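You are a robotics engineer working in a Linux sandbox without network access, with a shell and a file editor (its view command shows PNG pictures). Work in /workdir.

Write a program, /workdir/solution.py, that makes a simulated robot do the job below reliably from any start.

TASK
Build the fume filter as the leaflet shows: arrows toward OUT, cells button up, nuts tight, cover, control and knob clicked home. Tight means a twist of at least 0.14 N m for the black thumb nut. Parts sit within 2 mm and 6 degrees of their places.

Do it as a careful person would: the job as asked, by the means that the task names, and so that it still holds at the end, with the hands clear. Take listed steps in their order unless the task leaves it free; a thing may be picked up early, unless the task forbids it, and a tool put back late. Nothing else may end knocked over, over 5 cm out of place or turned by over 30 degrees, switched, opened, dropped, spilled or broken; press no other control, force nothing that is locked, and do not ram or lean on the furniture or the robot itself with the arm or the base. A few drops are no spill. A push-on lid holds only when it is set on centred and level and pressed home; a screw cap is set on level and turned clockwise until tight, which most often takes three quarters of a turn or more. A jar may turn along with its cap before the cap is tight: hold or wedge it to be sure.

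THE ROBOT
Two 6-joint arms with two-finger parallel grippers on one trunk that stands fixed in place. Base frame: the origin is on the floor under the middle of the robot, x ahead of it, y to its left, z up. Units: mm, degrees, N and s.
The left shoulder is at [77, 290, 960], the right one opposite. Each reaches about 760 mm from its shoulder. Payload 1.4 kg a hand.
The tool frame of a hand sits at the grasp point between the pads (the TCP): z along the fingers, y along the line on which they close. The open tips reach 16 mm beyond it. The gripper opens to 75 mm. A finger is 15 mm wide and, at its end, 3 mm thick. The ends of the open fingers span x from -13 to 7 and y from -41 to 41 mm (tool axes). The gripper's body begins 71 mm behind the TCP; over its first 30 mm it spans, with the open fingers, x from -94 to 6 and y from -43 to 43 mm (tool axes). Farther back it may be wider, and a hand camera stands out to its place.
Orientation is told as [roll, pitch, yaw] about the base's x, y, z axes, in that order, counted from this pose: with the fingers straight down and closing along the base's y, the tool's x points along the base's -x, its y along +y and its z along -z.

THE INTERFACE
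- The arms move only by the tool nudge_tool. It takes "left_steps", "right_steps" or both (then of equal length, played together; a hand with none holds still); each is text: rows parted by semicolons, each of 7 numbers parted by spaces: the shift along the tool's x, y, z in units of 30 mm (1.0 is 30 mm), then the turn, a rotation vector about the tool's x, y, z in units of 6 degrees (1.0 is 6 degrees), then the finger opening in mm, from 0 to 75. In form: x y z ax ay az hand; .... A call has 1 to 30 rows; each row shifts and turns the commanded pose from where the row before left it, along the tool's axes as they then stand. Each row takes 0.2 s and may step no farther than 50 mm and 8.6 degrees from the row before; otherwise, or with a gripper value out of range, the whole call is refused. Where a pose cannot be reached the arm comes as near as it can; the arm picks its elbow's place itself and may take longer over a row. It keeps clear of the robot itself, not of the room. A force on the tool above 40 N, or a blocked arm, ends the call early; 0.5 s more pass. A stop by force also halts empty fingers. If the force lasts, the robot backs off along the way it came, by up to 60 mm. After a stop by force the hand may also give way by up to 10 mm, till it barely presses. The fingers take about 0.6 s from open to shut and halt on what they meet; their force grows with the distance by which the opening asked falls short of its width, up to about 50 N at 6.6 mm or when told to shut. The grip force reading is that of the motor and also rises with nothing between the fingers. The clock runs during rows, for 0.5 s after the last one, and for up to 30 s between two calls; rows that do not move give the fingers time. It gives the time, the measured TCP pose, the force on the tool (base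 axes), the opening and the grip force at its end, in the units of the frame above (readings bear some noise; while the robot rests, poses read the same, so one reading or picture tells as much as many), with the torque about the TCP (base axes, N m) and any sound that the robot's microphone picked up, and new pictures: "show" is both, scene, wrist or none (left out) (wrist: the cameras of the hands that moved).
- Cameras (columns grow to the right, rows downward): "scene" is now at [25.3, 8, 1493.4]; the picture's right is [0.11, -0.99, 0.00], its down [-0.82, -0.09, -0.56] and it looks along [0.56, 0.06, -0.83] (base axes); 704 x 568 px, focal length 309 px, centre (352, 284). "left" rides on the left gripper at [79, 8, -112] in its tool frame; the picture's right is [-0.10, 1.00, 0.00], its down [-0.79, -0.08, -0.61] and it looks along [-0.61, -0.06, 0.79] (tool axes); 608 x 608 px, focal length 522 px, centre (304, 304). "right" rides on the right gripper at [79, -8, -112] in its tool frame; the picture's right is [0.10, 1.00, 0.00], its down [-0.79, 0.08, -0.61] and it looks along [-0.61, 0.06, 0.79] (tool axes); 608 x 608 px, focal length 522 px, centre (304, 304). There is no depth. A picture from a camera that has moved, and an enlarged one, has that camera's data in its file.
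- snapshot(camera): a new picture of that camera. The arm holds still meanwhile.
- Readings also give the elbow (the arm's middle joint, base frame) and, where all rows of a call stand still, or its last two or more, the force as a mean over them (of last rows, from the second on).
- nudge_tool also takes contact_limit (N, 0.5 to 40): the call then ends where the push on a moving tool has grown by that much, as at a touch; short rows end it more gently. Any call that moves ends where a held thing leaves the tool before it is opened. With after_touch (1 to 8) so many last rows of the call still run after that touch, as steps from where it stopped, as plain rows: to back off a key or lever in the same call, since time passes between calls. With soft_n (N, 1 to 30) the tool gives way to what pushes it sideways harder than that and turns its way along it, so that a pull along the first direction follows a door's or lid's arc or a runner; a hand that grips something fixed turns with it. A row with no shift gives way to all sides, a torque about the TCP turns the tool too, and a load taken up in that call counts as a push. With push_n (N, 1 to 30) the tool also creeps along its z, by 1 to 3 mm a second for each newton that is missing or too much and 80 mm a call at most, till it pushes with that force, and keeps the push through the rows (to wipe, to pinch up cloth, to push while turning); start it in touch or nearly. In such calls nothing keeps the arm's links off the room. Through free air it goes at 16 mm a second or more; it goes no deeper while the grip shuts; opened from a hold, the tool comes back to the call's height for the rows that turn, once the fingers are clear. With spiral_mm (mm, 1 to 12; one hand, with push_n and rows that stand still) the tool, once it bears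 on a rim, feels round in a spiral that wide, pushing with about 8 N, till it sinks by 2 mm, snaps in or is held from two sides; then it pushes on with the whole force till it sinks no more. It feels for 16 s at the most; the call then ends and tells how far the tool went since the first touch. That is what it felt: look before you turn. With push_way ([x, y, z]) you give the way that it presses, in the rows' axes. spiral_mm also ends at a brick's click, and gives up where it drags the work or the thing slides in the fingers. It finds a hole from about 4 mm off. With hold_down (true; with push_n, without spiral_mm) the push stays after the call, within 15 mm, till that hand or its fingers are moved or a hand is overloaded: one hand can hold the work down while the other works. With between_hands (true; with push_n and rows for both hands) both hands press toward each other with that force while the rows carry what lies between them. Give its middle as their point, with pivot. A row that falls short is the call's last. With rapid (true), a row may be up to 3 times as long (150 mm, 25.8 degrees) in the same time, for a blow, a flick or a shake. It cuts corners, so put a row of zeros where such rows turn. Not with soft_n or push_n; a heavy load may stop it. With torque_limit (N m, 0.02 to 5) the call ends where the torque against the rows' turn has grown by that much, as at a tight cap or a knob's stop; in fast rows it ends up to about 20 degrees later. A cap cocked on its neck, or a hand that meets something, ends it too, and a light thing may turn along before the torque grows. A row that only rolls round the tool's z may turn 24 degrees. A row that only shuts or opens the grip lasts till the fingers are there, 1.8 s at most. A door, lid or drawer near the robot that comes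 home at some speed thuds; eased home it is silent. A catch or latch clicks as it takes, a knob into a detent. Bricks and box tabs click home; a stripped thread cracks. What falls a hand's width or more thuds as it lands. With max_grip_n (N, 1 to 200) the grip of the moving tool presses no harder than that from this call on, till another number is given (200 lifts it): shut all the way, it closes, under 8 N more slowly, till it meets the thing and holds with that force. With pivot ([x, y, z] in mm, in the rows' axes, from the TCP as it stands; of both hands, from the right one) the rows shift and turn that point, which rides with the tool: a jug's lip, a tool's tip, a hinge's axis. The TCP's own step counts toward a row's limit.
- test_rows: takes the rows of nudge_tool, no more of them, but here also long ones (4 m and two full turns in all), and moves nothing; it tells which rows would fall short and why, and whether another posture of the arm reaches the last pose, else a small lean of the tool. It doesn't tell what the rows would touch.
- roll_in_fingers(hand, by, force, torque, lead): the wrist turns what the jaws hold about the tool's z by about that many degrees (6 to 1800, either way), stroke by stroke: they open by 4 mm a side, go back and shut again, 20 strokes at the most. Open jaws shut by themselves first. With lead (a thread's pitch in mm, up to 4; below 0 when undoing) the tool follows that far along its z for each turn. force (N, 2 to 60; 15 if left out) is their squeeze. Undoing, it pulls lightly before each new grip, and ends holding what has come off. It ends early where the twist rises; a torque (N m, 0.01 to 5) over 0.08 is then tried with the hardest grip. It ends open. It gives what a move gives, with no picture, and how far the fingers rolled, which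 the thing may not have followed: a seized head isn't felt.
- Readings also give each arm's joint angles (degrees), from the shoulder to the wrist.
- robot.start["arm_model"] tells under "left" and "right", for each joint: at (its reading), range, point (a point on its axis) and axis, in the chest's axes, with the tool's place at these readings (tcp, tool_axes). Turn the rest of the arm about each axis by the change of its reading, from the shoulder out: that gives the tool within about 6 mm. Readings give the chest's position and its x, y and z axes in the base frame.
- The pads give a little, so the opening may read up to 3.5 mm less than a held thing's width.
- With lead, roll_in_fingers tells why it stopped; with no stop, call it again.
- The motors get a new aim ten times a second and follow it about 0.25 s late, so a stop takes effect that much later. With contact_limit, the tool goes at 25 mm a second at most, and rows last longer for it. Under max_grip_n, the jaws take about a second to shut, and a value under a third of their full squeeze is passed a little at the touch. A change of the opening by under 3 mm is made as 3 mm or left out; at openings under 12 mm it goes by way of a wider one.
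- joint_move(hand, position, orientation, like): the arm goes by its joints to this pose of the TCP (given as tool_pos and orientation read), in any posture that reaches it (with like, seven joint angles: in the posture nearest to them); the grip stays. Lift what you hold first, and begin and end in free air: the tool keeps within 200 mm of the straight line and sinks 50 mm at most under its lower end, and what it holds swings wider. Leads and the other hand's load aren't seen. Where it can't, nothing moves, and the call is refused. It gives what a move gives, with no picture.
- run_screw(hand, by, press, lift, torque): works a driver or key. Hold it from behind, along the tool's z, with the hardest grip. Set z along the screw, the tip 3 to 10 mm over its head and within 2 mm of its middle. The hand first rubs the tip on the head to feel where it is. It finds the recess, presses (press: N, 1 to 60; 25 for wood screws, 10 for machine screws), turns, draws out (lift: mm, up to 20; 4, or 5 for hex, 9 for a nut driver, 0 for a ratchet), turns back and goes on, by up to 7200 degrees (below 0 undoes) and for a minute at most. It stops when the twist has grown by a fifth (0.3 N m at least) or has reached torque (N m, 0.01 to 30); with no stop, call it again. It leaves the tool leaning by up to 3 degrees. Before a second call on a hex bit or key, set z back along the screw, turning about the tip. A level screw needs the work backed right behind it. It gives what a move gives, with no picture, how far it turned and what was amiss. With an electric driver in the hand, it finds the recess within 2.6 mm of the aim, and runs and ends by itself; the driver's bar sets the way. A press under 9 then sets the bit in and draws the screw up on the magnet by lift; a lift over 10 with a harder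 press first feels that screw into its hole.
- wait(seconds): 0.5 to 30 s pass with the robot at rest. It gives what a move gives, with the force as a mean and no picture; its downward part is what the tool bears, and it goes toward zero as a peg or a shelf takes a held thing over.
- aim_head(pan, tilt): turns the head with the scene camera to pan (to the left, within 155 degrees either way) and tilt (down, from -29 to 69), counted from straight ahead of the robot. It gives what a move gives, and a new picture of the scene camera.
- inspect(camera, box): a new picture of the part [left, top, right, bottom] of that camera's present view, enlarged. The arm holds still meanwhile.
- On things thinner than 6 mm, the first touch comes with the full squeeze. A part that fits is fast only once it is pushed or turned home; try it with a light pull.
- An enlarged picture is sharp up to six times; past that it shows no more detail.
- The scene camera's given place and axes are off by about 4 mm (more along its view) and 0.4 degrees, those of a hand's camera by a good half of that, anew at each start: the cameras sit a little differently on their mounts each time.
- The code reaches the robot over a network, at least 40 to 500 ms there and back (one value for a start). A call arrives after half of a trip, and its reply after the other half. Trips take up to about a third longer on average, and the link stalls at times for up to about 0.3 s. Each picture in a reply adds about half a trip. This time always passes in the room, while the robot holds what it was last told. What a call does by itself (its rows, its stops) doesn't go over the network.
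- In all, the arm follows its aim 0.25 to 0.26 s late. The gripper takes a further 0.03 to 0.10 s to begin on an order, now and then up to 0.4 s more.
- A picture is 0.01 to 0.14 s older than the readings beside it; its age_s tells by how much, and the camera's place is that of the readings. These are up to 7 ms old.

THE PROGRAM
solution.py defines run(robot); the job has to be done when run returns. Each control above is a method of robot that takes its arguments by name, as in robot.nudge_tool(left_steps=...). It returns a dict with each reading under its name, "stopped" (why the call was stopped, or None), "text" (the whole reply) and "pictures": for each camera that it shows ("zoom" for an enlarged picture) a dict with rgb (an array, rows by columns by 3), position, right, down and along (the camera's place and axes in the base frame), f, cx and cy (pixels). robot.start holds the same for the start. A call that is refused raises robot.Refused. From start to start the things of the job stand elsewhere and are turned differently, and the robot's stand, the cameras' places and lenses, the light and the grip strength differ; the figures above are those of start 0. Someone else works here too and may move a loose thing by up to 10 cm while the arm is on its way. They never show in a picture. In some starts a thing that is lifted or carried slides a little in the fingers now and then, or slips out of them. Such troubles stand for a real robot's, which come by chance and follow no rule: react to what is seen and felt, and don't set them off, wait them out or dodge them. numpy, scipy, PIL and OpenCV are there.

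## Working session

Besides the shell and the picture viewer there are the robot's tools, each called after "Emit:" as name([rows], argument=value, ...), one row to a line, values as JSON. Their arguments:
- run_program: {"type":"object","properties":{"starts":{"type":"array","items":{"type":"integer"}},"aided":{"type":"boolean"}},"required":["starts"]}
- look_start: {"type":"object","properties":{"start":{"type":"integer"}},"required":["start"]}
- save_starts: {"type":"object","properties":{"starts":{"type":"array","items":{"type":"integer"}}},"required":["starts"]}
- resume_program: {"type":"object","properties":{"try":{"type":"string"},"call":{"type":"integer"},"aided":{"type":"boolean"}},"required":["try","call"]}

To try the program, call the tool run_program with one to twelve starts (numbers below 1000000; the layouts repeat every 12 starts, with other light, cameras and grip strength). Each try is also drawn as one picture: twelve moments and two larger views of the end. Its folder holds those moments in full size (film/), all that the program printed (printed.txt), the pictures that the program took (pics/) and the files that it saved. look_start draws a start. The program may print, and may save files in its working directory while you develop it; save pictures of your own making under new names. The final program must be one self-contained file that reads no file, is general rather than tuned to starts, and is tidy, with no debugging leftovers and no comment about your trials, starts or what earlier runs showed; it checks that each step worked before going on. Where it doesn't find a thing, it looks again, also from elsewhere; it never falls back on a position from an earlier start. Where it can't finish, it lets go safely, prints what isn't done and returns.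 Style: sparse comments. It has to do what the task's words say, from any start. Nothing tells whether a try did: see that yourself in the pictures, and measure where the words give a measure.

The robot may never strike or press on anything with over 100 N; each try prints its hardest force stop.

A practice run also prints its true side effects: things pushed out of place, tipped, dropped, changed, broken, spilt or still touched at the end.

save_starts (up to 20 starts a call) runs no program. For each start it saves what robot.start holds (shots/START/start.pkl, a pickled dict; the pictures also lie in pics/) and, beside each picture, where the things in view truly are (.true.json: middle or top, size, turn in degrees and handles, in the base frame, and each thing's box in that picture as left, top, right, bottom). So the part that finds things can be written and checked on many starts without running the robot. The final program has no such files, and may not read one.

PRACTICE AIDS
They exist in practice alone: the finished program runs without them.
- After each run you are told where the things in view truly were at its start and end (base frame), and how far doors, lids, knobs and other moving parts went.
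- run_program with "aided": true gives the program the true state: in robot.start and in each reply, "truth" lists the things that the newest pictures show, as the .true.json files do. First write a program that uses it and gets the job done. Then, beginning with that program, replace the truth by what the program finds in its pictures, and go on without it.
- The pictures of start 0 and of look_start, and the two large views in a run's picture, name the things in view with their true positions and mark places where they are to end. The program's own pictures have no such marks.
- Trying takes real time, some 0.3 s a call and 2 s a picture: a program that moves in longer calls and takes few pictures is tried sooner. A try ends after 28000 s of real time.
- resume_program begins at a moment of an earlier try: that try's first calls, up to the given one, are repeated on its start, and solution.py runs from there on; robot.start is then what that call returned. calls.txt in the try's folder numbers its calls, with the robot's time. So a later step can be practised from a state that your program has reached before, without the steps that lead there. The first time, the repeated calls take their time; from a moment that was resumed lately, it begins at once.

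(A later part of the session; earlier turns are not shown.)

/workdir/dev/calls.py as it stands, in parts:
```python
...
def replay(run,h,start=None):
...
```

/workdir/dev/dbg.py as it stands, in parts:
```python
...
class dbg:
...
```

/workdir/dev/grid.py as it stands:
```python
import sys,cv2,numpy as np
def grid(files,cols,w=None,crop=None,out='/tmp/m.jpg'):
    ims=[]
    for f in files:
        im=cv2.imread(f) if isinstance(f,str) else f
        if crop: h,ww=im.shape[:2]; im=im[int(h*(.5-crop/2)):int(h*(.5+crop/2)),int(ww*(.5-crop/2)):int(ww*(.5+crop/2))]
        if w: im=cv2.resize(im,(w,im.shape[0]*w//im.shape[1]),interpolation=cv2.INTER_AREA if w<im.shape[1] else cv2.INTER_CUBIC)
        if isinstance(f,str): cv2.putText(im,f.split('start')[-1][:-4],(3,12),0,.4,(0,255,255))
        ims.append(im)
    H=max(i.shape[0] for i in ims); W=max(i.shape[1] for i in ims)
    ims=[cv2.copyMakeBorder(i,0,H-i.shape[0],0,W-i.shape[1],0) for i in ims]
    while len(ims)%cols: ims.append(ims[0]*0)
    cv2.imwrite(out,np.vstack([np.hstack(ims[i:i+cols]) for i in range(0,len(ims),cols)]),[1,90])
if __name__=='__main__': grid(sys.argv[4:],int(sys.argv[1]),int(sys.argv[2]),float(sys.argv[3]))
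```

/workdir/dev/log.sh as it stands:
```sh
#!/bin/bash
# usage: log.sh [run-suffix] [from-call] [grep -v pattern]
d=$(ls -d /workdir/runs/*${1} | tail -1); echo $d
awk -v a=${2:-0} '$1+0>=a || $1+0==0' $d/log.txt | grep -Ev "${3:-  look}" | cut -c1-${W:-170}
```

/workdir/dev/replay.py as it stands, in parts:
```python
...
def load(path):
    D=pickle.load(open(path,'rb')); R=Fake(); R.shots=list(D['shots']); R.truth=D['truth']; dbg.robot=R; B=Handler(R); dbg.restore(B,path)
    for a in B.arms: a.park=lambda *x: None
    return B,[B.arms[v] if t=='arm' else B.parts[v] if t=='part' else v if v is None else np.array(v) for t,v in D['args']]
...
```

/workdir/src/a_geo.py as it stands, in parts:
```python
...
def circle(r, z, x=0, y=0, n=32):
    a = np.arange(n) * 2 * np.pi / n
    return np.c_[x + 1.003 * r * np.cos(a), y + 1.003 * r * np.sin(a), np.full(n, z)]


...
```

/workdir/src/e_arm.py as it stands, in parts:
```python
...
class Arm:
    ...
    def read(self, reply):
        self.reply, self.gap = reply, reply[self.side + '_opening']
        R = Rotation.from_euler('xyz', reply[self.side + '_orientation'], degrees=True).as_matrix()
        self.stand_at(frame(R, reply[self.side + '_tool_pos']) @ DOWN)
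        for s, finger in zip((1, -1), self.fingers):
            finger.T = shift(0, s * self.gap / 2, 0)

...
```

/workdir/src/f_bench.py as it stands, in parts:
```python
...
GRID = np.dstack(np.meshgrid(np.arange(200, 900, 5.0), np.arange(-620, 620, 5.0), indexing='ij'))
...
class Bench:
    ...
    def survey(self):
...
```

View /tmp/m.jpg

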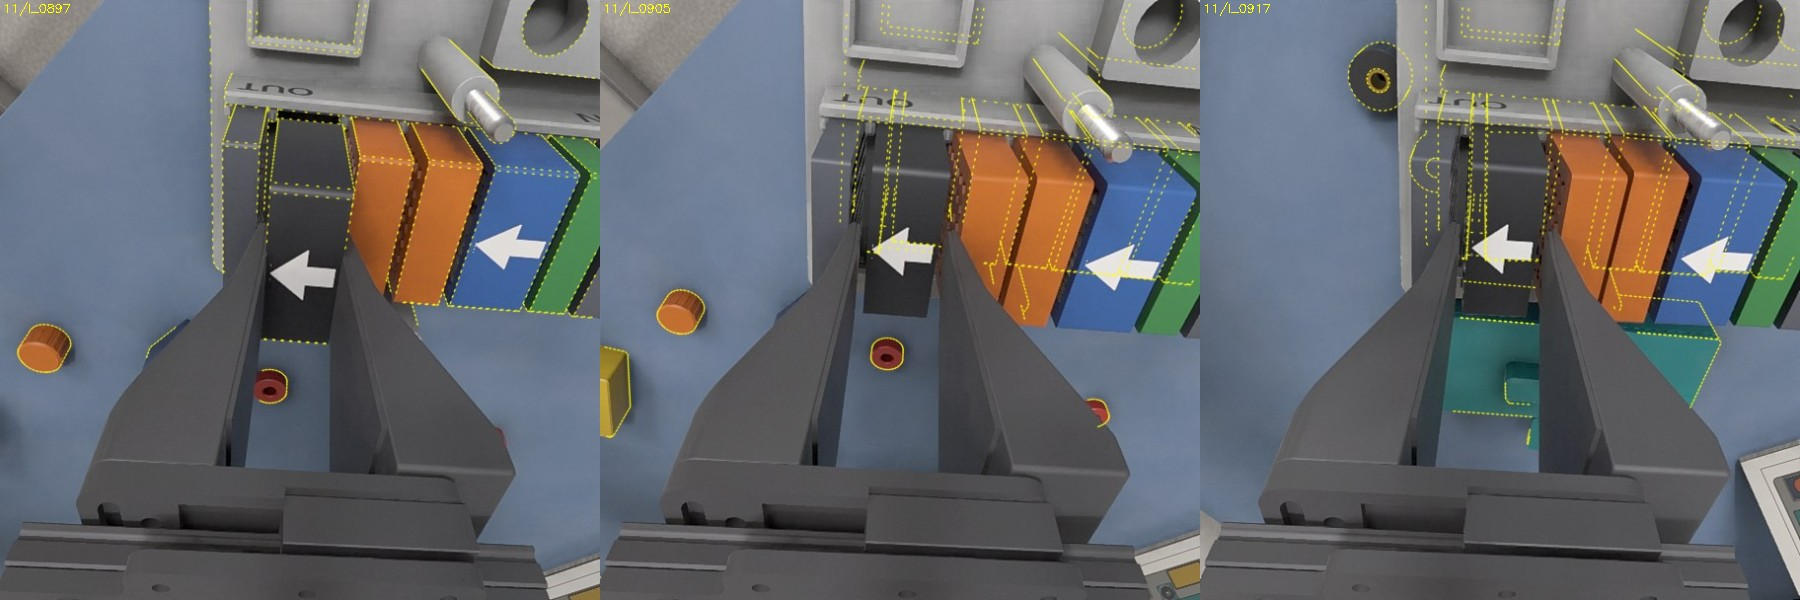

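```bash
cd /workdir; cat src/g_plan.py
```

```text
# ---------------------------------------------------------------- choosing grips and places

LEANS, STEEP = (0, 10, 20, 30, 36, 41, 45, 49, 53), -0.57
WALL = -460  # the wrists keep left of this, as the bench stands in a corner


class Grasp:
    """T is the hand's pose in the part's frame."""

    def __init__(self, T, width, cost):
        self.T, self.width, self.cost = T, width, cost


def upness(kind, T):
    """1 for a part that stands upright, 0 on its side, -1 on its head."""
    return max((T @ twin)[2, 2] for twin in kind.twins)


def rightings(part):
    """Quarter turns toward upright, each left short by as much as the part will tip by itself."""
    T, size, turns = levelled(part.world), part.kind.size, []
    k = abs(T[2, :3]).argmax()
    for axis, sign in itertools.product({0, 1, 2} - {k}, (1, -1)):
        if upness(part.kind, T @ turn(axis, 90 * sign)) > upness(part.kind, T) + 0.5:
            short = min(25, 0.45 * bearing((size[3 - k - axis], size[k])))
            turns.append(turn(axis, sign * (90 - short)))
    return turns


def grasps(part):
    """The ways to take a part from above as it lies."""
    kind, axes = part.kind, np.eye(3)
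    k = abs(part.world[2, :3]).argmax()
    up = axes[k] * np.sign(part.world[2, k])
    spins = kind is BASE or kind.is_round and k == 2
    middle, half = kind.handle
    ways = [turn(2, a)[:3, 0] for a in range(0, 360, 15)] if spins else [s * a for a in axes for s in (1, -1)]
    bite = kind.bite if k == 2 or kind in PANELS and k == 1 else min(2 * half[k] - 1.5, half[k] + 6, 16)
    for across in (w for w in ways if abs(w @ up) < 0.5):
        along = np.cross(up, across)
        width, length = (2 * half[0], 0) if spins else (2 * abs(across) @ half, abs(along) @ half)
        slides = (0, 0.5, -0.5, 1, -1) if length > 16 else (0,) if upness(kind, part.world) > 0.9 else (0, 1, -1)
        for lean, sign, slide in itertools.product(LEANS, (1, -1), slides) if width < 62 else ():
            if lean or sign > 0:
                R = frame(np.c_[along, across, -up]) @ turn(1, sign * lean)
                low = (apply(R, [(-6, 0, TIP), (7, 0, TIP)]) @ up).min()
                side = slide * (length - 7 if length > 16 else 2.5) - apply(R, (0, 0, TIP - 5)) @ along
                R[:3, 3] = middle + along * side + up * (half[k] - bite - low)
                yield Grasp(R, width, lean / 12 + abs(slide) + 2 * (k == 2 and width > 40))


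def gap(a, b, within=25.0):
    """About how far two placed shapes are apart."""
    T = inv(b.world) @ a.world
    if norm(apply(T, a.shape.mid) - b.shape.mid) > a.shape.radius + b.shape.radius + within:
        return within
    return min(b.shape.distance(apply(T, a.shape.edges[::2, :3]), within).min(),
               a.shape.distance(apply(inv(T), b.shape.edges[::2, :3]), within).min())


def strain(arm, T, lift=40):
    """The cost of a hand's pose that is come down on from lift above; None if it is out of reach."""
    if T[2, 2] > STEEP or apply(T, (-44, 0, -300))[1] < WALL or not within(arm.joints(T, 0), -6):
        return None
    q, above = arm.joints(T), arm.joints(raised(T, lift))
    if not (within(q) and within(above)):
        return None
    return (q[5] / 70) ** 2 + ((q[4] - 90) / 35) ** 2 + (max(0, 65 - above[2]) / 16) ** 2 + max(0, above[3] - 76) / 5


def cost_of(plan):
    return plan.cost if plan else np.inf


class Planner(Bench):
    def clearance(self, arm, T, opening, parts, within=12.0):
        """The least room round the hand at T. The palm and the camera are given 8 mm more than the fingers."""
        least = within
        for piece, spare in zip(arm.body(T, opening), (0, 0, 8, 8)):
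            for part in parts:
                least = min(least, gap(piece, part, within + spare) - spare)
            if spare:
                least = min(least, apply(piece.T, piece.shape.corners)[:, 2].min() - self.level - spare)
        return least

    def take_cost(self, arm, part, T, grasp):
        """What it costs to take or leave the part at T with this grasp, and the opening to do it with."""
        hand = T @ grasp.T
        cost = strain(arm, hand)
        if cost is None or apply(hand, FINGERS[0].corners)[:, 2].min() < self.level + 0.7:
            return None
        if self.clearance(arm, hand, grasp.width + 12, [Node(T, shape=part.shape)]) < 1:
            return None
        others = [p for p in self.parts if p is not part]
        options = [(min(self.clearance(arm, hand, opening, others), (opening - grasp.width) / 2 + 2), opening)
                   for opening in {min(grasp.width + spare, 75) for spare in (9, 18)}]
        room, opening = max(options)
        return (cost + 14 / room - 1.2, opening) if room > 2.5 else None

    def seat_cost(self, arm, part, step, grasp):
        """The cheapest of the part's right poses on the base for this grasp: cost, seat, height of letting go."""
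        if part.kind in PANELS and grasp.width > 40:
            return None
        others = [p for p in self.parts if p is not part]
        spins = range(0, 360, 15) if part.kind.is_round else (0,)
        options = []
        for seat in (step.seat @ turn(2, a) @ twin for a in spins for twin in part.kind.twins):
            hand = self.base.world @ seat @ grasp.T
            if hand[2, 2] < -np.cos(step.lean * DEG) and (cost := strain(arm, hand, step.entry + 30)) is not None:
                options.append((cost, seat, hand))
        best = None
        for cost, seat, hand in sorted(options, key=lambda o: o[0]):
            if best and cost >= best[0]:
                break
            for lift in np.arange(0, step.drop + 0.1, 1.5):
                room = self.clearance(arm, raised(hand, lift), grasp.width + 6, others, 8)
                if room > 1.4:
                    total = cost + 6 / room - 0.75 * (lift == 0) - 3 * (lift > 0)
                    best = min(best or (np.inf,), (max(total, cost), seat, lift), key=lambda o: o[0])
                    break
        return best

    def takes(self, part, T):
        """Arms and grasps that reach the part at T, cheapest first by what is quickly told."""
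        stand_in = Part(part.kind, T)
        options = [(g.cost + cost, arm, g) for g in grasps(stand_in) for arm in self.arms
                   if (cost := strain(arm, T @ g.T)) is not None]
        return sorted(options, key=lambda o: o[0])

    def direct(self, part, T, step):
        """The best way to bring the part from T to its seat in one grip, or None."""
        best = None
        for rough, arm, grasp in self.takes(part, T):
            if best and rough >= best.cost - 0.5:
                break
            if (take := self.take_cost(arm, part, T, grasp)) and (put := self.seat_cost(arm, part, step, grasp)):
                cost = grasp.cost + take[0] + put[0]
                if best is None or cost < best.cost:
                    best = SimpleNamespace(cost=cost, arm=arm, grasp=grasp, opening=take[1], seat=put[1], lift=put[2])
        return best

    def spots(self, part, avoid=()):
        """Free places on the table near the robot, the best first."""
        P = GRID[::3, ::3].reshape(-1, 2)
        P = np.c_[P, np.full(len(P), self.level + 5)]
        radius = norm(part.kind.size[:2] if upness(part.kind, part.world) > 0.9 else part.kind.size) / 2
        room = self.room_at(P) - 25
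        for other in [p for p in self.parts if p is not part] + list(avoid):
            room = np.minimum(room, other.shape.distance(apply(inv(other.world), P), 150.0))
        room -= radius
        far = np.hypot(P[:, 0] - 60, abs(P[:, 1]) - 300)
        cost = norm(P - part.world[:3, 3], axis=1) / 150 + abs(far - 380) / 60 - np.minimum(room, 45) / 12
        chosen = []
        for k in np.argsort(cost):
            if room[k] > 12 and -370 < P[k, 1] < 480 and all(norm(P[k] - c) > 60 for c in chosen):
                chosen.append(P[k])
        return chosen[:10]

    def places(self, part, avoid=(), turns=(np.eye(4),)):
        """Ranked poses in which the part could lie on the free places, after one of the turns."""
        return [(0.3 * k, resting(part.kind, turn(2, yaw) @ levelled(part.world) @ A, x, y, self.level))
                for k, (x, y, _) in enumerate(self.spots(part, avoid)) for yaw in range(0, 360, 30) for A in turns]

    def detour(self, part, places, onward=lambda T: 2):
        """The best way to set the part down on one of the places. onward: what it costs to go on from there."""
        later, best, tried = {}, None, 0
        for rough, arm, grasp in self.takes(part, part.world):
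            if best and (rough >= best.cost - 2 or tried > 5):
                break
            if all((T @ grasp.T)[2, 2] > STEEP for _, T in places[:4]):
                continue
            if not (take := self.take_cost(arm, part, part.world, grasp)):
                continue
            tried += 1
            options = [(grasp.cost + take[0] + rank + cost, k) for k, (rank, T) in enumerate(places)
                       if (cost := strain(arm, T @ grasp.T)) is not None]
            for cost, k in sorted(options)[:25]:
                if best and cost >= best.cost - 2:
                    break
                T = places[k][1]
                if put := self.take_cost(arm, part, T, grasp):
                    later[k] = later[k] if k in later else onward(T)
                    if (cost := cost + later[k]) < cost_of(best):
                        best = SimpleNamespace(cost=cost, arm=arm, grasp=grasp, opening=take[1], T=T, release=put[1])
        return best

    def staging(self, part, step):
        """The best way to set the part down where it can be seated from."""
        return self.detour(part, self.places(part), lambda T: cost_of(self.direct(part, T, step)))

    def righting(self, part):
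        """The best way to turn a fallen part a quarter toward upright, or else to lay it where that can be done."""
        turns, now = rightings(part), levelled(part.world)
        useful = [g for g in grasps(part) if any((now @ A @ g.T)[2, 2] < STEEP for A in turns)]

        def onward(T):
            options = [(g.cost + cost, arm, g) for g in useful for arm in self.arms
                       if (T @ g.T)[2, 0] < 0 and (cost := strain(arm, T @ g.T)) is not None]
            return next((cost for cost, arm, g in sorted(options, key=lambda o: o[0])[:12]
                         if self.take_cost(arm, part, T, g)), np.inf)

        return self.detour(part, self.places(part, turns=turns)) or self.detour(part, self.places(part), onward)

    def obstacles(self, part):
        """The fewest loose parts that keep a hand from this one, and the room which that hand needs."""
        fixed = [p for p in self.parts if p not in self.loose() and p is not part]
        options = []
        for rough, arm, grasp in self.takes(part, part.world)[:40]:
            hand = part.world @ grasp.T
            if self.clearance(arm, hand, grasp.width + 12, fixed) > 3:
                found = [p for p in self.loose() if p is not part
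                         and self.clearance(arm, hand, grasp.width + 12, [p]) < 5]
                if found:
                    options.append((rough + 4 * len(found), found, arm.body(hand, grasp.width + 12)))
        return min(options, key=lambda o: o[0])[1:] if options else ([], [])
```

```bash
cd /workdir; sed -n '/^class Kind/,$p;/^Kind/,$p' src/b_parts.py | head -90; grep -n "STEPS\|^Step\|^Grasp" src/*.py | head
```

```text
class Kind:
    """axes: about which of x, y, z it may be turned half round and stay the same."""

    def __init__(self, name, shape, colour, axes='', is_round=False, squeeze=20, bite=11, handle=None, badge=None):
        self.name, self.shape, self.colour, self.is_round = name, shape, colour, is_round
        self.squeeze, self.bite, self.badge = squeeze, bite, badge
        self.twins = [np.eye(4)] + [turn('xyz'.index(a), 180) for a in axes]
        self.size = shape.high - shape.low
        self.handle = np.array(handle or (shape.mid, self.size / 2), float)


BASE = Kind('base', base_shape(), 'grey', '', False, 50, 16, ((0, CHANNEL - POST, 42), (6, 6, 14.6)))
GRILLE = Kind('grille', panel_shape(10), 'slate', 'z', badge=BARS)
DUST = Kind('dust filter', panel_shape(12), 'green', 'z')
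PLEATED = Kind('pleated filter', panel_shape(24), 'blue', badge=ARROWS[24])
CARBON = Kind('carbon cartridge', panel_shape(15), 'orange', 'z')
FAN = Kind('fan', panel_shape(20, 1.8), 'black', badge=ARROWS[20])
CELL = Kind('cell', Shape([drum(9, -17, 17, top=0.6, foot=0.6)], [outline(circle(7.6, 17, n=24))]),
            'purple', '', True, 25, 13, badge=BUTTON)
COVER = Kind('cell cover', Shape([block(53, 27, -12, 12, top=1, r=1.6)]), 'yellow', 'z', squeeze=30)
CONTROL = Kind('speed control', Shape([block(30, 24, -10, 10, top=0.8, foot=0.5, r=0.8),
                                       drum(5, 9, 11, n=16), drum(3, 10, 20, top=1, n=12)]),
               'navy', 'z', squeeze=30, bite=9, handle=((0, 0, 0), (15, 12, 10)))
HOOD = Kind('hood', hood_shape(), 'teal', 'z', squeeze=45, handle=((0, 0, 16.5), (30, 7, 7)))
RING = Kind('damper ring', Shape([drum(9, -4, 4, top=0.5, foot=0.5)]), 'red', 'x', True, 12, 6)
NUT = Kind('thumb nut', Shape([drum(11, -6.5, 6.5, top=0.4, foot=0.4)], [outline(circle(4.2, 6.5, n=16))]),
           'black', 'x', True, bite=9)
KNOB = Kind('knob', Shape([drum(10.1, -7, 7, top=1.1, foot=0.3)]), 'orange', '', True, 30, 9, badge=BORE)
PLINTH, APRON = Shape([block(150, 126, 0, 80, r=6, step=4)]), Shape([block(210, 186, 0, 80, step=8)])
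PANELS = (GRILLE, DUST, PLEATED, CARBON, FAN)


class Step:
    """Heights over the seat. entry: where the part meets its guide. caught: from where it is not lifted again.
    grip: from where it has to be pressed. drop: from where it may be let go. slack: up to where it looks home."""

    def __init__(self, kind, place, entry, grip=0, drop=0, lean=22, clicks=False, caught=None, slack=3):
        self.kind, self.seat, self.entry, self.caught = kind, shift(*place), entry, caught or entry - 2.7
        self.grip, self.drop, self.lean, self.clicks, self.slack = grip, drop, lean, clicks, slack


STEPS = [Step(kind, (SLOTS[slot], CHANNEL, FLOOR + 25), 20, drop=14, lean=32)
         for kind, slot in ((GRILLE, 0), (GRILLE, 6), (DUST, 1), (PLEATED, 2), (CARBON, 3), (CARBON, 4), (FAN, 5))]
STEPS += [Step(CELL, (HOLDER[0] + x, HOLDER[1], FLOOR + 17), 15) for x in (13, -13)]
STEPS += [Step(COVER, (*HOLDER, 33), 19, 2, clicks=True),
          Step(CONTROL, (*SOCKET, FLOOR + 10), 6.2, 1.5, clicks=True),
          Step(HOOD, (0, CHANNEL, 50.1), 29.5, lean=38, caught=18, slack=4.5)]
STEPS += [Step(RING, (0, CHANNEL + y, 65), 19) for y in (POST, -POST)]
STEPS += [Step(NUT, (0, CHANNEL + y, 80.6), 5.9, lean=5, slack=4.5) for y in (POST, -POST)]
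STEPS += [Step(KNOB, (*SOCKET, 34), 9, 4, clicks=True)]


class Part(Node):
    def __init__(self, kind, T):
        super().__init__(T, None, kind.shape)
        self.kind, self.seat, self.vouched, self.merit, self.twists = kind, None, False, 0, []
        self.votes = [(0.0, A) for A in kind.badge.turns] if kind.badge else []


def resting(kind, R, x, y, table):
    """The pose of a part that lies on the table, turned by R."""
    T = frame(R[:3, :3], (x, y, table))
    return T if kind is BASE else raised(T, table - apply(T, kind.shape.corners)[:, 2].min())


def settled(kind, T, table):
    """Where a part comes to rest that is let go with its lowest edge on the table."""
    edge = kind.shape.corners[apply(T, kind.shape.corners)[:, 2].argmin()]
    x, y, _ = T[:3, 3] + apply(T, edge) - apply(levelled(T), edge)
    return resting(kind, levelled(T), x, y, table)
src/b_parts.py:103:STEPS = [Step(kind, (SLOTS[slot], CHANNEL, FLOOR + 25), 20, drop=14, lean=32)
src/b_parts.py:105:STEPS += [Step(CELL, (HOLDER[0] + x, HOLDER[1], FLOOR + 17), 15) for x in (13, -13)]
src/b_parts.py:106:STEPS += [Step(COVER, (*HOLDER, 33), 19, 2, clicks=True),
src/b_parts.py:109:STEPS += [Step(RING, (0, CHANNEL + y, 65), 19) for y in (POST, -POST)]
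src/b_parts.py:110:STEPS += [Step(NUT, (0, CHANNEL + y, 80.6), 5.9, lean=5, slack=4.5) for y in (POST, -POST)]
src/b_parts.py:111:STEPS += [Step(KNOB, (*SOCKET, 34), 9, 4, clicks=True)]
src/h_job.py:13:        self.steps, self.doubts = list(STEPS), []
```

```bash
cd /workdir; python - <<'E'
import pickle, numpy as np
c=pickle.load(open('runs/038_start11/calls.pkl','rb'))
for i in range(893,906):
    n,a,r=c[i]
    t=r.get('truth')
    print(i+1,n,r.get('right_tool_pos'),r.get('right_opening'),r.get('right_gripper_force'),r.get('right_mean force'), str(a)[-60:] if n=='nudge_tool' else '')
    if t and n!='nudge_tool': print('     ',[(x['name'][:14],x['centre'],x.get('tilt')) for x in t if any(k in x['name'] for k in ('base','fan','carbon','grille'))])
E
python dev/grid.py 2 800 0 runs/038_start11/l_0898.jpg runs/038_start11/l_0905.jpg
```

```text
894 nudge_tool [414.3, -85.5, 893.0] 19.4 16.0 [0.31, -0.18, -2.72] 0; 0.00000 0.00000 0.00000 0.00000 0.00000 0.00000 0.00000'}
895 joint_move [414.3, -85.5, 892.4] 19.4 16.2 None 
      [('filter base', [438.0, -52.0, 780.0], 0), ('filter grille', [487.0, -17.0, 771.0], 0), ('carbon cartrid', [432.0, -73.0, 771.0], 0), ('carbon cartrid', [445.0, -59.0, 771.0], 0), ('filter fan', [415.0, -90.0, 863.0], 0), ('filter grille', [404.0, -102.0, 771.0], 180)]
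896 nudge_tool [417.3, -84.2, 823.2] 19.4 16.5 [0.01, 0.16, 1.41] 0; 0.00000 0.00000 0.00000 0.00000 0.00000 0.00000 0.00000'}
897 snapshot None None None None 
      [('filter base', [438.0, -52.0, 780.0], 0), ('filter grille', [487.0, -17.0, 771.0], 0), ('carbon cartrid', [432.0, -73.0, 771.0], 0), ('carbon cartrid', [445.0, -59.0, 771.0], 0), ('filter fan', [418.0, -88.0, 795.0], 0), ('filter grille', [404.0, -102.0, 771.0], 180)]
898 inspect None None None None 
      [('filter base', [438.0, -52.0, 780.0], 0), ('filter grille', [487.0, -17.0, 771.0], 0), ('carbon cartrid', [432.0, -73.0, 771.0], 0), ('carbon cartrid', [445.0, -59.0, 771.0], 0), ('filter fan', [418.0, -88.0, 794.0], 0), ('filter grille', [404.0, -102.0, 771.0], 180)]
899 nudge_tool [417.0, -84.4, 811.5] 19.4 16.5 [-0.41, 0.45, 1.45] 0; 0.00000 0.00000 0.00000 0.00000 0.00000 0.00000 0.00000'}
900 nudge_tool [417.0, -84.6, 811.5] 24.2 0.0 [-1.02, -0.01, 2.46] 0.00000 0.00000 0.00000 0.00000 26.00000', 'max_grip_n': 20}
901 nudge_tool [417.0, -84.5, 811.5] 24.4 0.1 [-1.76, -0.49, 2.6] ; 0.00000 0.00000 0.00000 0.00000 0.00000 0.00000 26.00000'}
902 nudge_tool [411.1, -87.9, 848.3] 24.4 0.0 [0.74, 0.03, -5.79] ; 0.00000 0.00000 0.00000 0.00000 0.00000 0.00000 26.00000'}
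903 joint_move [411.3, -89.5, 846.5] 24.4 0.2 None 
      [('filter base', [433.0, -59.0, 813.0], 3), ('filter grille', [481.0, -24.0, 801.0], 3), ('carbon cartrid', [427.0, -80.0, 805.0], 5), ('carbon cartrid', [440.0, -66.0, 804.0], 3), ('filter fan', [412.0, -96.0, 806.0], 3), ('filter grille', [398.0, -110.0, 807.0], 180)]
904 nudge_tool [414.1, -88.7, 848.9] 24.4 0.0 [6.34, 3.02, -4.22] ; 0.00000 0.00000 0.00000 0.00000 0.00000 0.00000 26.00000'}
905 snapshot None None None None 
      [('filter base', [434.0, -58.0, 814.0], 2), ('filter grille', [482.0, -22.0, 803.0], 2), ('carbon cartrid', [429.0, -79.0, 806.0], 5), ('carbon cartrid', [441.0, -65.0, 805.0], 2), ('filter fan', [413.0, -95.0, 806.0], 2), ('filter grille', [400.0, -108.0, 807.0], 179)]
906 nudge_tool [407.9, -90.6, 852.1] 24.4 0.0 [-0.83, -0.14, -6.33] ; 0.00000 0.00000 0.00000 0.00000 0.00000 0.00000 26.00000'}
```

View /tmp/m.jpg

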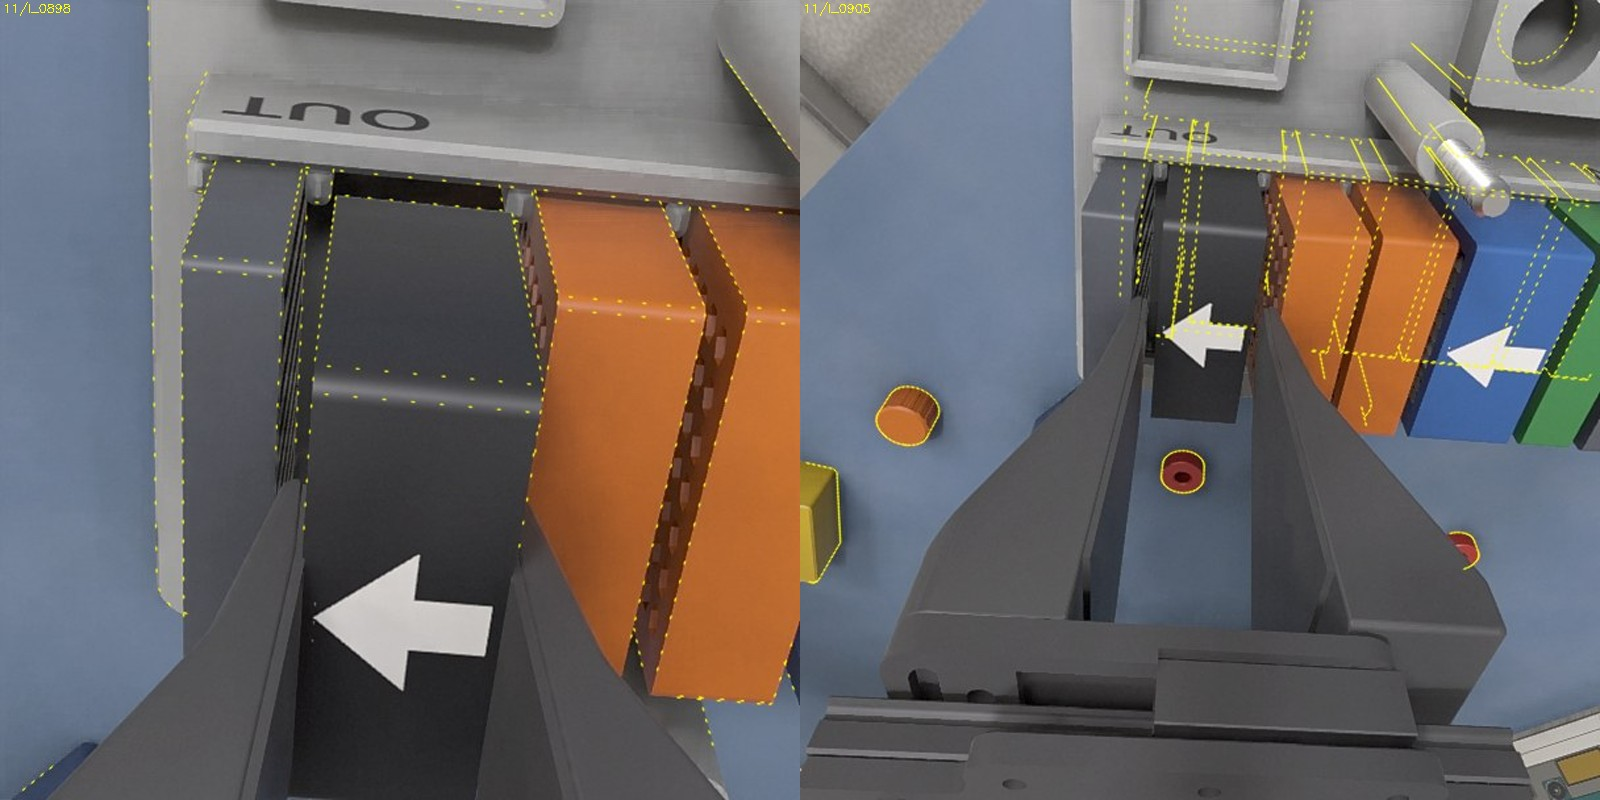

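```bash
cd /workdir; python - <<'E'
import pickle, numpy as np, glob
res=[]
for d in sorted(glob.glob('runs/03[678]_start*')):
    c=pickle.load(open(d+'/calls.pkl','rb'))
    for i,(n,a,r) in enumerate(c[:-1]):
        if n=='nudge_tool' and 'max_grip_n' in a:
            s='left' if 'left_steps' in a else 'right'
            want=float(a[s+'_steps'].split()[-1])
            prev=next((c[j][2][s+'_opening'] for j in range(i-1,-1,-1) if s+'_opening' in c[j][2]),None)
            if prev and want>prev+1 and c[i+1][0]=='nudge_tool':
                res.append((want-c[i+1][2][s+'_opening'],d[5:],i+1,want,prev))
x=np.array([r[0] for r in res]); print(len(x),np.percentile(x,[0,1,5,50,95,99,100]).round(2))
for r in sorted(res)[-8:]: print(r)
E
W=200 dev/log.sh 038_start8 0 '  look|settle|landed|press|badge' | grep -v '^ *[0-9]* *[0-9]* *\(take\|gap\)' | tail -32
```

```text
367 [-0.6  -0.6  -0.5  -0.03  0.5   0.6   1.9 ]
(0.5999999999999943, '036_start4', 328, 68.0, 49.4)
(0.6000000000000014, '036_start2', 779, 33.0, 26.6)
(0.6000000000000014, '036_start5', 450, 38.0, 19.4)
(0.6000000000000014, '036_start5', 1147, 38.0, 20.5)
(0.6000000000000014, '037_start9', 1004, 33.0, 26.4)
(0.6000000000000014, '038_start3', 933, 42.0, 23.5)
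(1.6000000000000014, '038_start11', 900, 26.0, 19.4)
(1.8999999999999986, '036_start2', 484, 26.0, 19.4)
 472   771 CHANGED the fingers do not get down beside the grille
 480   782   base? 0 0.70 [ 0.  0. -0.  0. -0.  0.]
 480   782 survey level 734.12 missing [] real 608
 480   782 stage grille [536.6 453.  739.1] left 7.81 50.00 30.00
 488   797 CHANGED the fingers do not get down beside the grille
 496   808   base? 0 0.70 [ 0. -0. -0.  0. -0. -0.]
 496   808 survey level 734.12 missing [] real 625
 496   808 stage grille [536.7 452.6 739.1] left 7.80 50.00 30.00
 512   839 CHANGED the fingers do not get down beside the grille
 520   850   base? 0 0.70 [ 0.  0. -0.  0. -0.  0.]
 520   850 survey level 734.12 missing [] real 652
 520   850 stage grille [540.5 455.7 739.1] left 8.02 50.00 30.00
 526   860 CHANGED the grille is not where it was
 534   868   base? 0 0.69 [ 0.  0. -0.  0. -0.  0.]
 535   868   refound grille [535.7 450.7 739.1] [-1.  0. -0.] 1.11 (array([535.9, 450.5, 739.1]), array([-1.,  0., -0.]), 1.36)
 535   868 survey level 734.12 missing [] real 673
 535   868 stage grille [535.9 450.5 739.1] left 7.75 50.00 30.00
 554   908 CHANGED the fingers do not get down beside the grille
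 554   908 Traceback (most recent call last):
  File "solution.py", line 2026, in run
    try: go(robot)
         ~~^^^^^^^
  File "solution.py", line 2053, in go
    for step in STEPS[:9]: B.install(step)
                           ~~~~~~~~~^^^^^^
  File "solution.py", line 1812, in install
    part, plan = self.attempt(self.set_in, step)
                 ~~~~~~~~~~~~^^^^^^^^^^^^^^^^^^^
  File "solution.py", line 1883, in attempt
    raise Failed(reason)
<run_path>.Failed: the fingers do not get down beside the grille
```

```bash
cd /workdir; W=230 dev/log.sh 038_start8 0 'zzz' | awk '$1+0>=360 && $1+0<=432' | cut -c1-190 | head -50; ls runs/038_start8/l_* | tail -32 | xargs -n1 basename | tr '\n' ' '; python dev/grid.py 2 800 0 runs/038_start8/film/11_*.png runs/038_start8/film/09_*.png
```

```text
 368   600   look l [-0.6  0.2  0.   0.2  0.1  0.1] plea:0.76[ 1.4  0.9  0.  -0.  -0.   1.1] carb:0.85 knob:0.94 gril:0.78[ 2.  -1.   0.  -0.   0.  -0.4] dust:0.76[-0.5 -0.5  2.4 -3.3  0.8 -
 368   600 stage grille [588.4 282.2 739.1] left 12.93 50.00 40.99
 371   604   look l [ 0.6 -0.3 -0.6 -0.  -0.  -0.1] plea:0.75[-0.6  0.7  0.   0.  -0.   2.2] gril:0.66 dust:0.70[-1.1 -0.1 -0.3 -4.4  4.4 -2.6] carb:0.78
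 374   611   settle [-2.9  1.  -2.3] 1.00 [-0.1 -0.   0.5 -0.1  0.1 -0.1] [  2.  45. 100.  -5.  93.   3.]
 377   619   settle [ 1.  -0.1  1.7] 0.29 [ 0.  -0.1 -0.2  0.2  0.   0. ] [ 2. 45. 99. -5. 93.  3.]
 378   619   look l [-0.9 -0.4 -1.   0.3  0.1  0.1] plea:0.80[ 4.9  4.   0.  -0.  -0.  -1.6] gril:0.71 dust:0.78[ 0.7 -0.9 -2.  -1.3  1.6 -1.3] carb:0.76
 378   619  landed [ 1.6 -0.2  0.8  0.2  0.1  0.4] 0.45
 379   620  take grille [ 1.9  0.4 -0.6  0.3  0.   0.4]
 381   623  gap 48.90 50.00 17.80
 385   632   look l [-0.4 -0.2  0.4  0.2  0.1 -0. ] carb:0.79 gril:0.75[ 1.7 -0.  13.5 -0.  19.   0.1] fan:1.00
 391   644   settle [1.4 3.9 1.9] 0.69 [-0.2  0.2 -1.   0.3  0.3 -0.3] [-34.  64.  56.  62.  67.  86.]
 404   661   look l [-0.8 -0.3 -0.4 -0.  -0.3 -0.1] carb:0.82 gril:0.21[ 0.4  6.4 -0.  -0.   0.  -0.3] fan:0.98
 404   661 CHANGED the grille is not where it was
 411   668   base? 0 0.70 [ 0.  0.  0.  0. -0.  0.]
 412   668   refound grille [535.7 450.7 739.1] [-1.  0. -0.] 1.12 (array([535.9, 450.5, 739.1]), array([-1.,  0., -0.]), 1.35)
 412   668   badge grille [None, 0.81, None, -0.81]
 412   668 survey level 734.12 missing [] real 534
 412   668 stage grille [535.9 450.5 739.1] left 7.71 50.00 30.00
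 415   681   look l [-0.9 -0.3 -1.2  0.2 -0.1 -0. ] carb:0.80 fan:0.74 gril:0.55
 418   683   look l [ 0.1 -0.9 -0.2 -0.  -0.  -0. ] carb:0.79 fan:0.78 gril:0.60
 421   690   settle [-0.8  0.4 -0.4] 0.33 [-0.1 -0.5  1.  -0.8  0.1  0.1] [-34.  67.  59.  57.  62.  87.]
 422   690   look l [-0.1  0.2 -0.2 -0.1  0.1  0. ] carb:0.86 gril:0.65
 422   690  landed [-1.7  1.8 -0.6  0.1  0.1  0. ] 0.76
 423   692 CHANGED the fingers do not get down beside the grille
 431   702   base? 0 0.70 [ 0.  0. -0.  0. -0.  0.]
 431   702 survey level 734.12 missing [] real 555
 431   702 stage grille [536.3 453.  739.1] left 7.82 50.00 30.00
l_0324.jpg l_0335.jpg l_0339.jpg l_0343.jpg l_0352.jpg l_0368.jpg l_0371.jpg l_0378.jpg l_0385.jpg l_0404.jpg l_0415.jpg l_0418.jpg l_0422.jpg l_0434.jpg l_0438.jpg l_0451.jpg l_0455.jpg l_0467.jpg l_0471.jpg l_0483.jpg l_0487.jpg l_0499.jpg l_0503.jpg l_0507.jpg l_0511.jpg l_0523.jpg l_0526.jpg l_0538.jpg l_0541.jpg l_0545.jpg l_0549.jpg l_0553.jpg 
```

View /tmp/m.jpg

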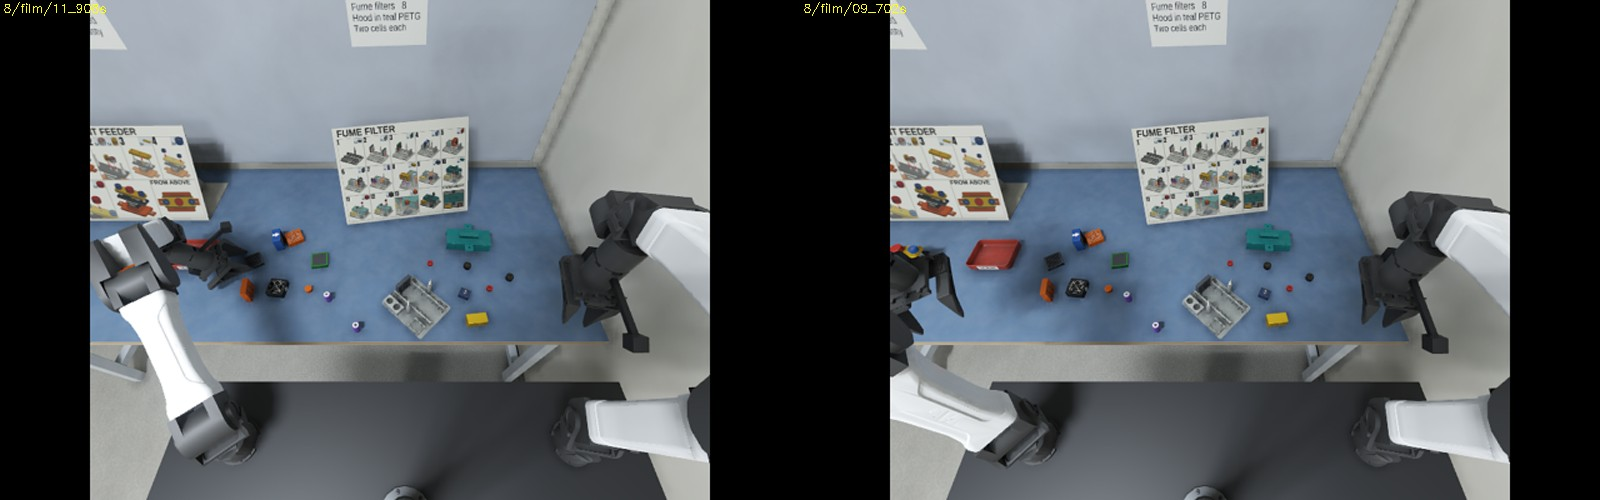

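```bash
cd /workdir; python - <<'E'
import json,glob
for s in (24,25,26,27,28,29,30,31,32,33,34,35):
    f=glob.glob(f'shots/{s}/**/*scene*.true.json',recursive=True)
    if not f: print(s,'none'); continue
    t=json.load(open(f[0]))
    t=t if isinstance(t,list) else t.get('things',t)
    kit=('filter','carbon','cell','dust','pleated','damper','thumb','knob','speed','hood')
    print(s%12,[(x['name'],x.get('centre'),x.get('size')) for x in t if not any(k in x['name'] for k in kit) or 'leaflet' in x['name']])
E
cat dev/replay.py; sed -n 1,40p src/d_find.py
```

```text
0 []
1 []
2 []
3 []
4 []
5 []
6 []
7 []
8 []
9 []
10 []
11 []
# exec this; B,args=load('runs/x/k_0108.pkl'); B.look(*args)
import sys,pickle,json,time,glob; sys.path.insert(0,'/workdir/dev')
for f in sorted(glob.glob('/workdir/src/*.py')): exec(open(f).read())
exec(open('/workdir/dev/dbg.py').read())
START=pickle.load(open('/workdir/shots/0/start.pkl','rb'))
class Fake:
    start=START; n=0; last={'time_s':0}; truth=None
    def nxt(s,**k): return {'pictures':{c:{**p,'rgb':cv2.imdecode(p['rgb'],1)} for c,p in s.shots.pop(0).items()}}
    snapshot=inspect=aim_head=nxt
dbg.f=sys.stdout; OUT=[]; dbg.save=classmethod(lambda c,n,im: OUT.append(im))
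def load(path):
    D=pickle.load(open(path,'rb')); R=Fake(); R.shots=list(D['shots']); R.truth=D['truth']; dbg.robot=R; B=Handler(R); dbg.restore(B,path)
    for a in B.arms: a.park=lambda *x: None
    return B,[B.arms[v] if t=='arm' else B.parts[v] if t=='part' else v if v is None else np.array(v) for t,v in D['args']]
def show(ims,h=600): cv2.imwrite('/tmp/m.jpg',np.hstack([cv2.resize(i,(i.shape[1]*h//i.shape[0],h)) for i in ims])[:,:,::-1])
# ---------------------------------------------------------------- finding parts

# log(red / green), log(blue / green) and the range of log brightness, all against the table's
PAINTS = {'grey': (0.17, -0.22, -0.5, 0.9), 'slate': (0.10, -0.08, -2.0, -0.1), 'black': (0.16, -0.15, -2.5, -0.15),
          'navy': (0.01, 0.14, -1.5, -0.1), 'blue': (-0.28, 0.35, -1.8, 0.3), 'green': (-0.50, -0.72, -1.8, 0.4),
          'teal': (-0.87, -0.19, -1.8, 0.5), 'red': (1.25, -0.23, -1.8, 0.5), 'orange': (0.87, -1.0, -1.8, 0.6),
          'yellow': (0.38, -1.55, -1.5, 0.8), 'purple': (0.45, 0.42, -1.5, 0.6)}


def silhouette(view, shape, T, mask, corner=(0, 0)):
    for s in shape.solids:
        u, depth = view.project(apply(T, s.corners))
        if (depth > 5).sum() > 2:
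            hull = cv2.convexHull(np.clip((u[depth > 5] - corner) * 8, -1e5, 1e5).round().astype(np.int32))
            cv2.fillConvexPoly(mask, hull, 1, shift=3)
    return mask


def covered(view, nodes):
    mask = np.zeros(view.rgb.shape[:2], np.uint8)
    for node in nodes:
        silhouette(view, node.shape, node.world, mask)
    return mask


def swell(mask, by):
    return cv2.dilate(mask.astype(np.uint8), cv2.getStructuringElement(cv2.MORPH_ELLIPSE, (2 * by + 1,) * 2))


def rests(kind, toppled):
    """The ways in which a kind can lie on the table, as turns from upright."""
    ways = [np.eye(4)]
    if toppled and kind is not BASE:
        ways.append(turn(1, 90))
        if kind in (COVER, CONTROL):
            ways.append(turn(0, 90))
        if kind in PANELS:
            ways += [turn(1, a) for a in (25, 48, 70)]
        if kind is HOOD:
            ways = [np.eye(4), turn(0, 166), turn(0, 46), turn(1, 90)]
```

```bash
cd /workdir; cat > dev/t_room.py <<'E'
exec(open('/workdir/dev/replay.py').read())
ims=[]
for d in sys.argv[1:]:
    f=sorted(glob.glob(d+'/v_*.pkl'))[0]
    B,a=load(f); dbg.f=open('/dev/null','w'); B.survey()
    im=np.dstack([np.minimum(B.room*4,255)]*3).astype(np.uint8)
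    im[B.room==0]=(0,0,160)
    if hasattr(B,'clutter'): im[B.clutter>0]=(0,200,255)
    for p in B.parts:
        i,j=((p.T[:2,3]-GRID[0,0])/5).astype(int); cv2.circle(im,(j,i),2,(255,0,0),-1)
    ims.append(cv2.resize(im[::-1,::-1],None,fx=2,fy=2,interpolation=0))
from grid import grid
grid(ims,3)
E
python dev/t_room.py runs/038_start{8,1,3,11} runs/037_start{7,9} 2>&1 | tail -3
```

```text
  File "<string>", line 56, in closeup
  File "<string>", line 8, in nxt
IndexError: pop from empty list
```

View /tmp/m.jpg

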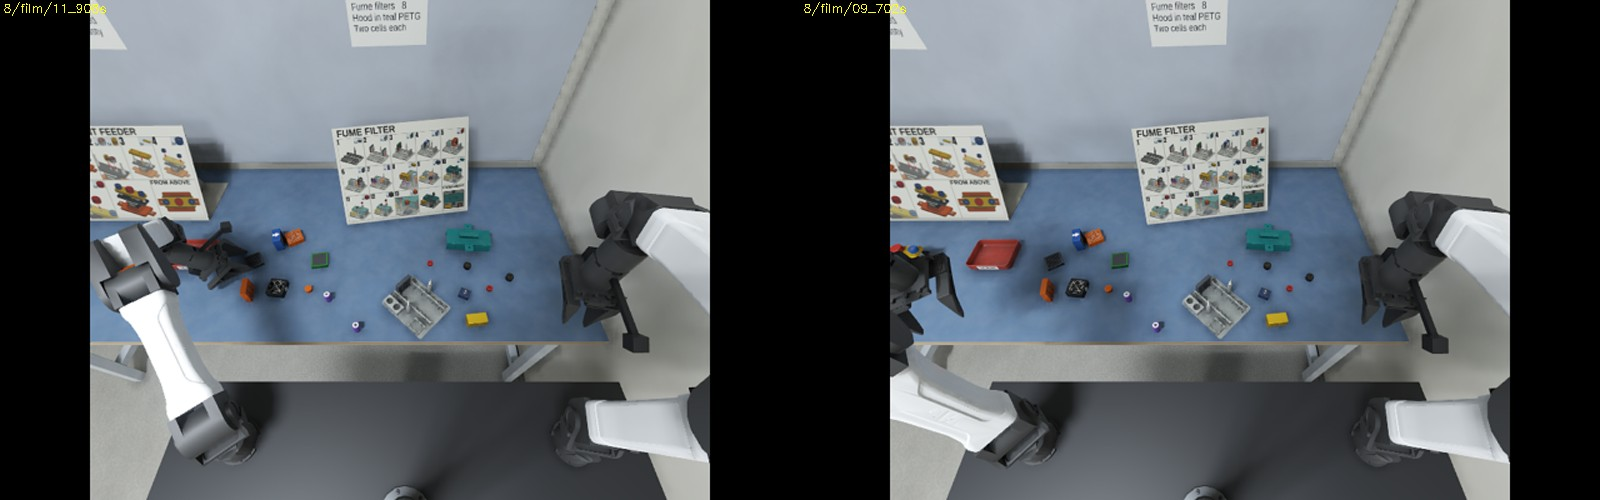

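```bash
cd /workdir; sed -i "s#f=sorted(glob.glob(d+'/v_\*.pkl'))\[0\]#f=sorted(glob.glob(d+'/k_*.pkl'))[0]#; s#; B.survey()##" dev/t_room.py; python dev/t_room.py runs/038_start{8,1,3,11} runs/037_start{7,9} 2>&1 | tail -3; sed -n '/def state/,/def look/p' dev/dbg.py | head -40
```

```text
    def state(c, B):
        ref = lambda p: None if p.parent is None else 'base' if p.parent is B.base else [a.hand for a in B.arms].index(p.parent)
        skip = ('robot', 'hand', 'fingers', 'camera', 'load', 'wide', 'reply')
        return dict(parts=[(p.kind.name, ref(p), {k: v for k, v in vars(p).items() if k not in ('kind', 'parent', 'shape')}) for p in B.parts],
                    arms=[({k: v for k, v in vars(a).items() if k not in skip}, a.camera.T, a.hand.T, [f.T for f in a.fingers]) for a in B.arms],
                    rest={k: v for k, v in vars(B).items() if k not in ('robot', 'arms', 'parts', 'base', 'whole', 'steps', 'lost')})
    @classmethod
    def mark(c, B, tag=''):
        pickle.dump(c.state(B), open('m_%04d.pkl' % (c.robot.n + c.base), 'wb')); c.say('MARK', tag)
    @classmethod
    def restore(c, B, path):
        S = pickle.load(open(path, 'rb')); S = S.get('S', S); kinds = {k.name: k for k in KIT}; B.parts = []; c.base = int(path[-8:-4])
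        for name, ref, v in S['parts']:
            p = Part(kinds[name], None); vars(p).update(v); B.parts.append(p)
            if p.kind is BASE: B.base = p
        for p, (_, ref, _) in zip(B.parts, S['parts']):
            p.parent = None if ref is None else B.base if ref == 'base' else B.arms[ref].hand
            if ref in (0, 1): B.arms[ref].load = p
        for a, (v, C, H, F) in zip(B.arms, S['arms']):
            vars(a).update(v); a.camera.T = C; a.hand.T = H
            for f, T in zip(a.fingers, F): f.T = T
        vars(B).update(S['rest'])
def recorded(f, tag):
    def g(B, *a, **kw):
        S = dbg.state(B); n = dbg.robot.n + dbg.base; dbg.robot.shots = []
        args = [('arm', B.arms.index(x)) if x in B.arms else ('part', B.parts.index(x)) if x in B.parts else ('v', x) for x in [tuple(v) if isinstance(v, np.ndarray) and v.ndim == 1 else v.tolist() if isinstance(v, np.ndarray) else v for v in a]]
        try: return f(B, *a, **kw)
        finally: pickle.dump(dict(S=S, args=args, kw=kw, shots=dbg.robot.shots, truth=dbg.robot.truth), open('%s_%04d.pkl' % (tag, n + 1 if tag == 'k' else dbg.robot.n + dbg.base), 'wb'))
    return g
def run(robot):
    Bench.look = recorded(Bench.look, 'k'); Bench.survey = recorded(Bench.survey, 'v')
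    dbg.robot = robot = Rec(robot)
    if robot.start['time_s'] > 1:
        robot.start = {**pickle.load(open('/workdir/shots/0/start.pkl', 'rb')), **{k: v for k, v in robot.start.items() if k != 'pictures'}}
    try: go(robot)
    except Exception: dbg.say(traceback.format_exc()); print(traceback.format_exc()[-300:])
    finally: pickle.dump(robot.calls, open('calls.pkl', 'wb'))
```

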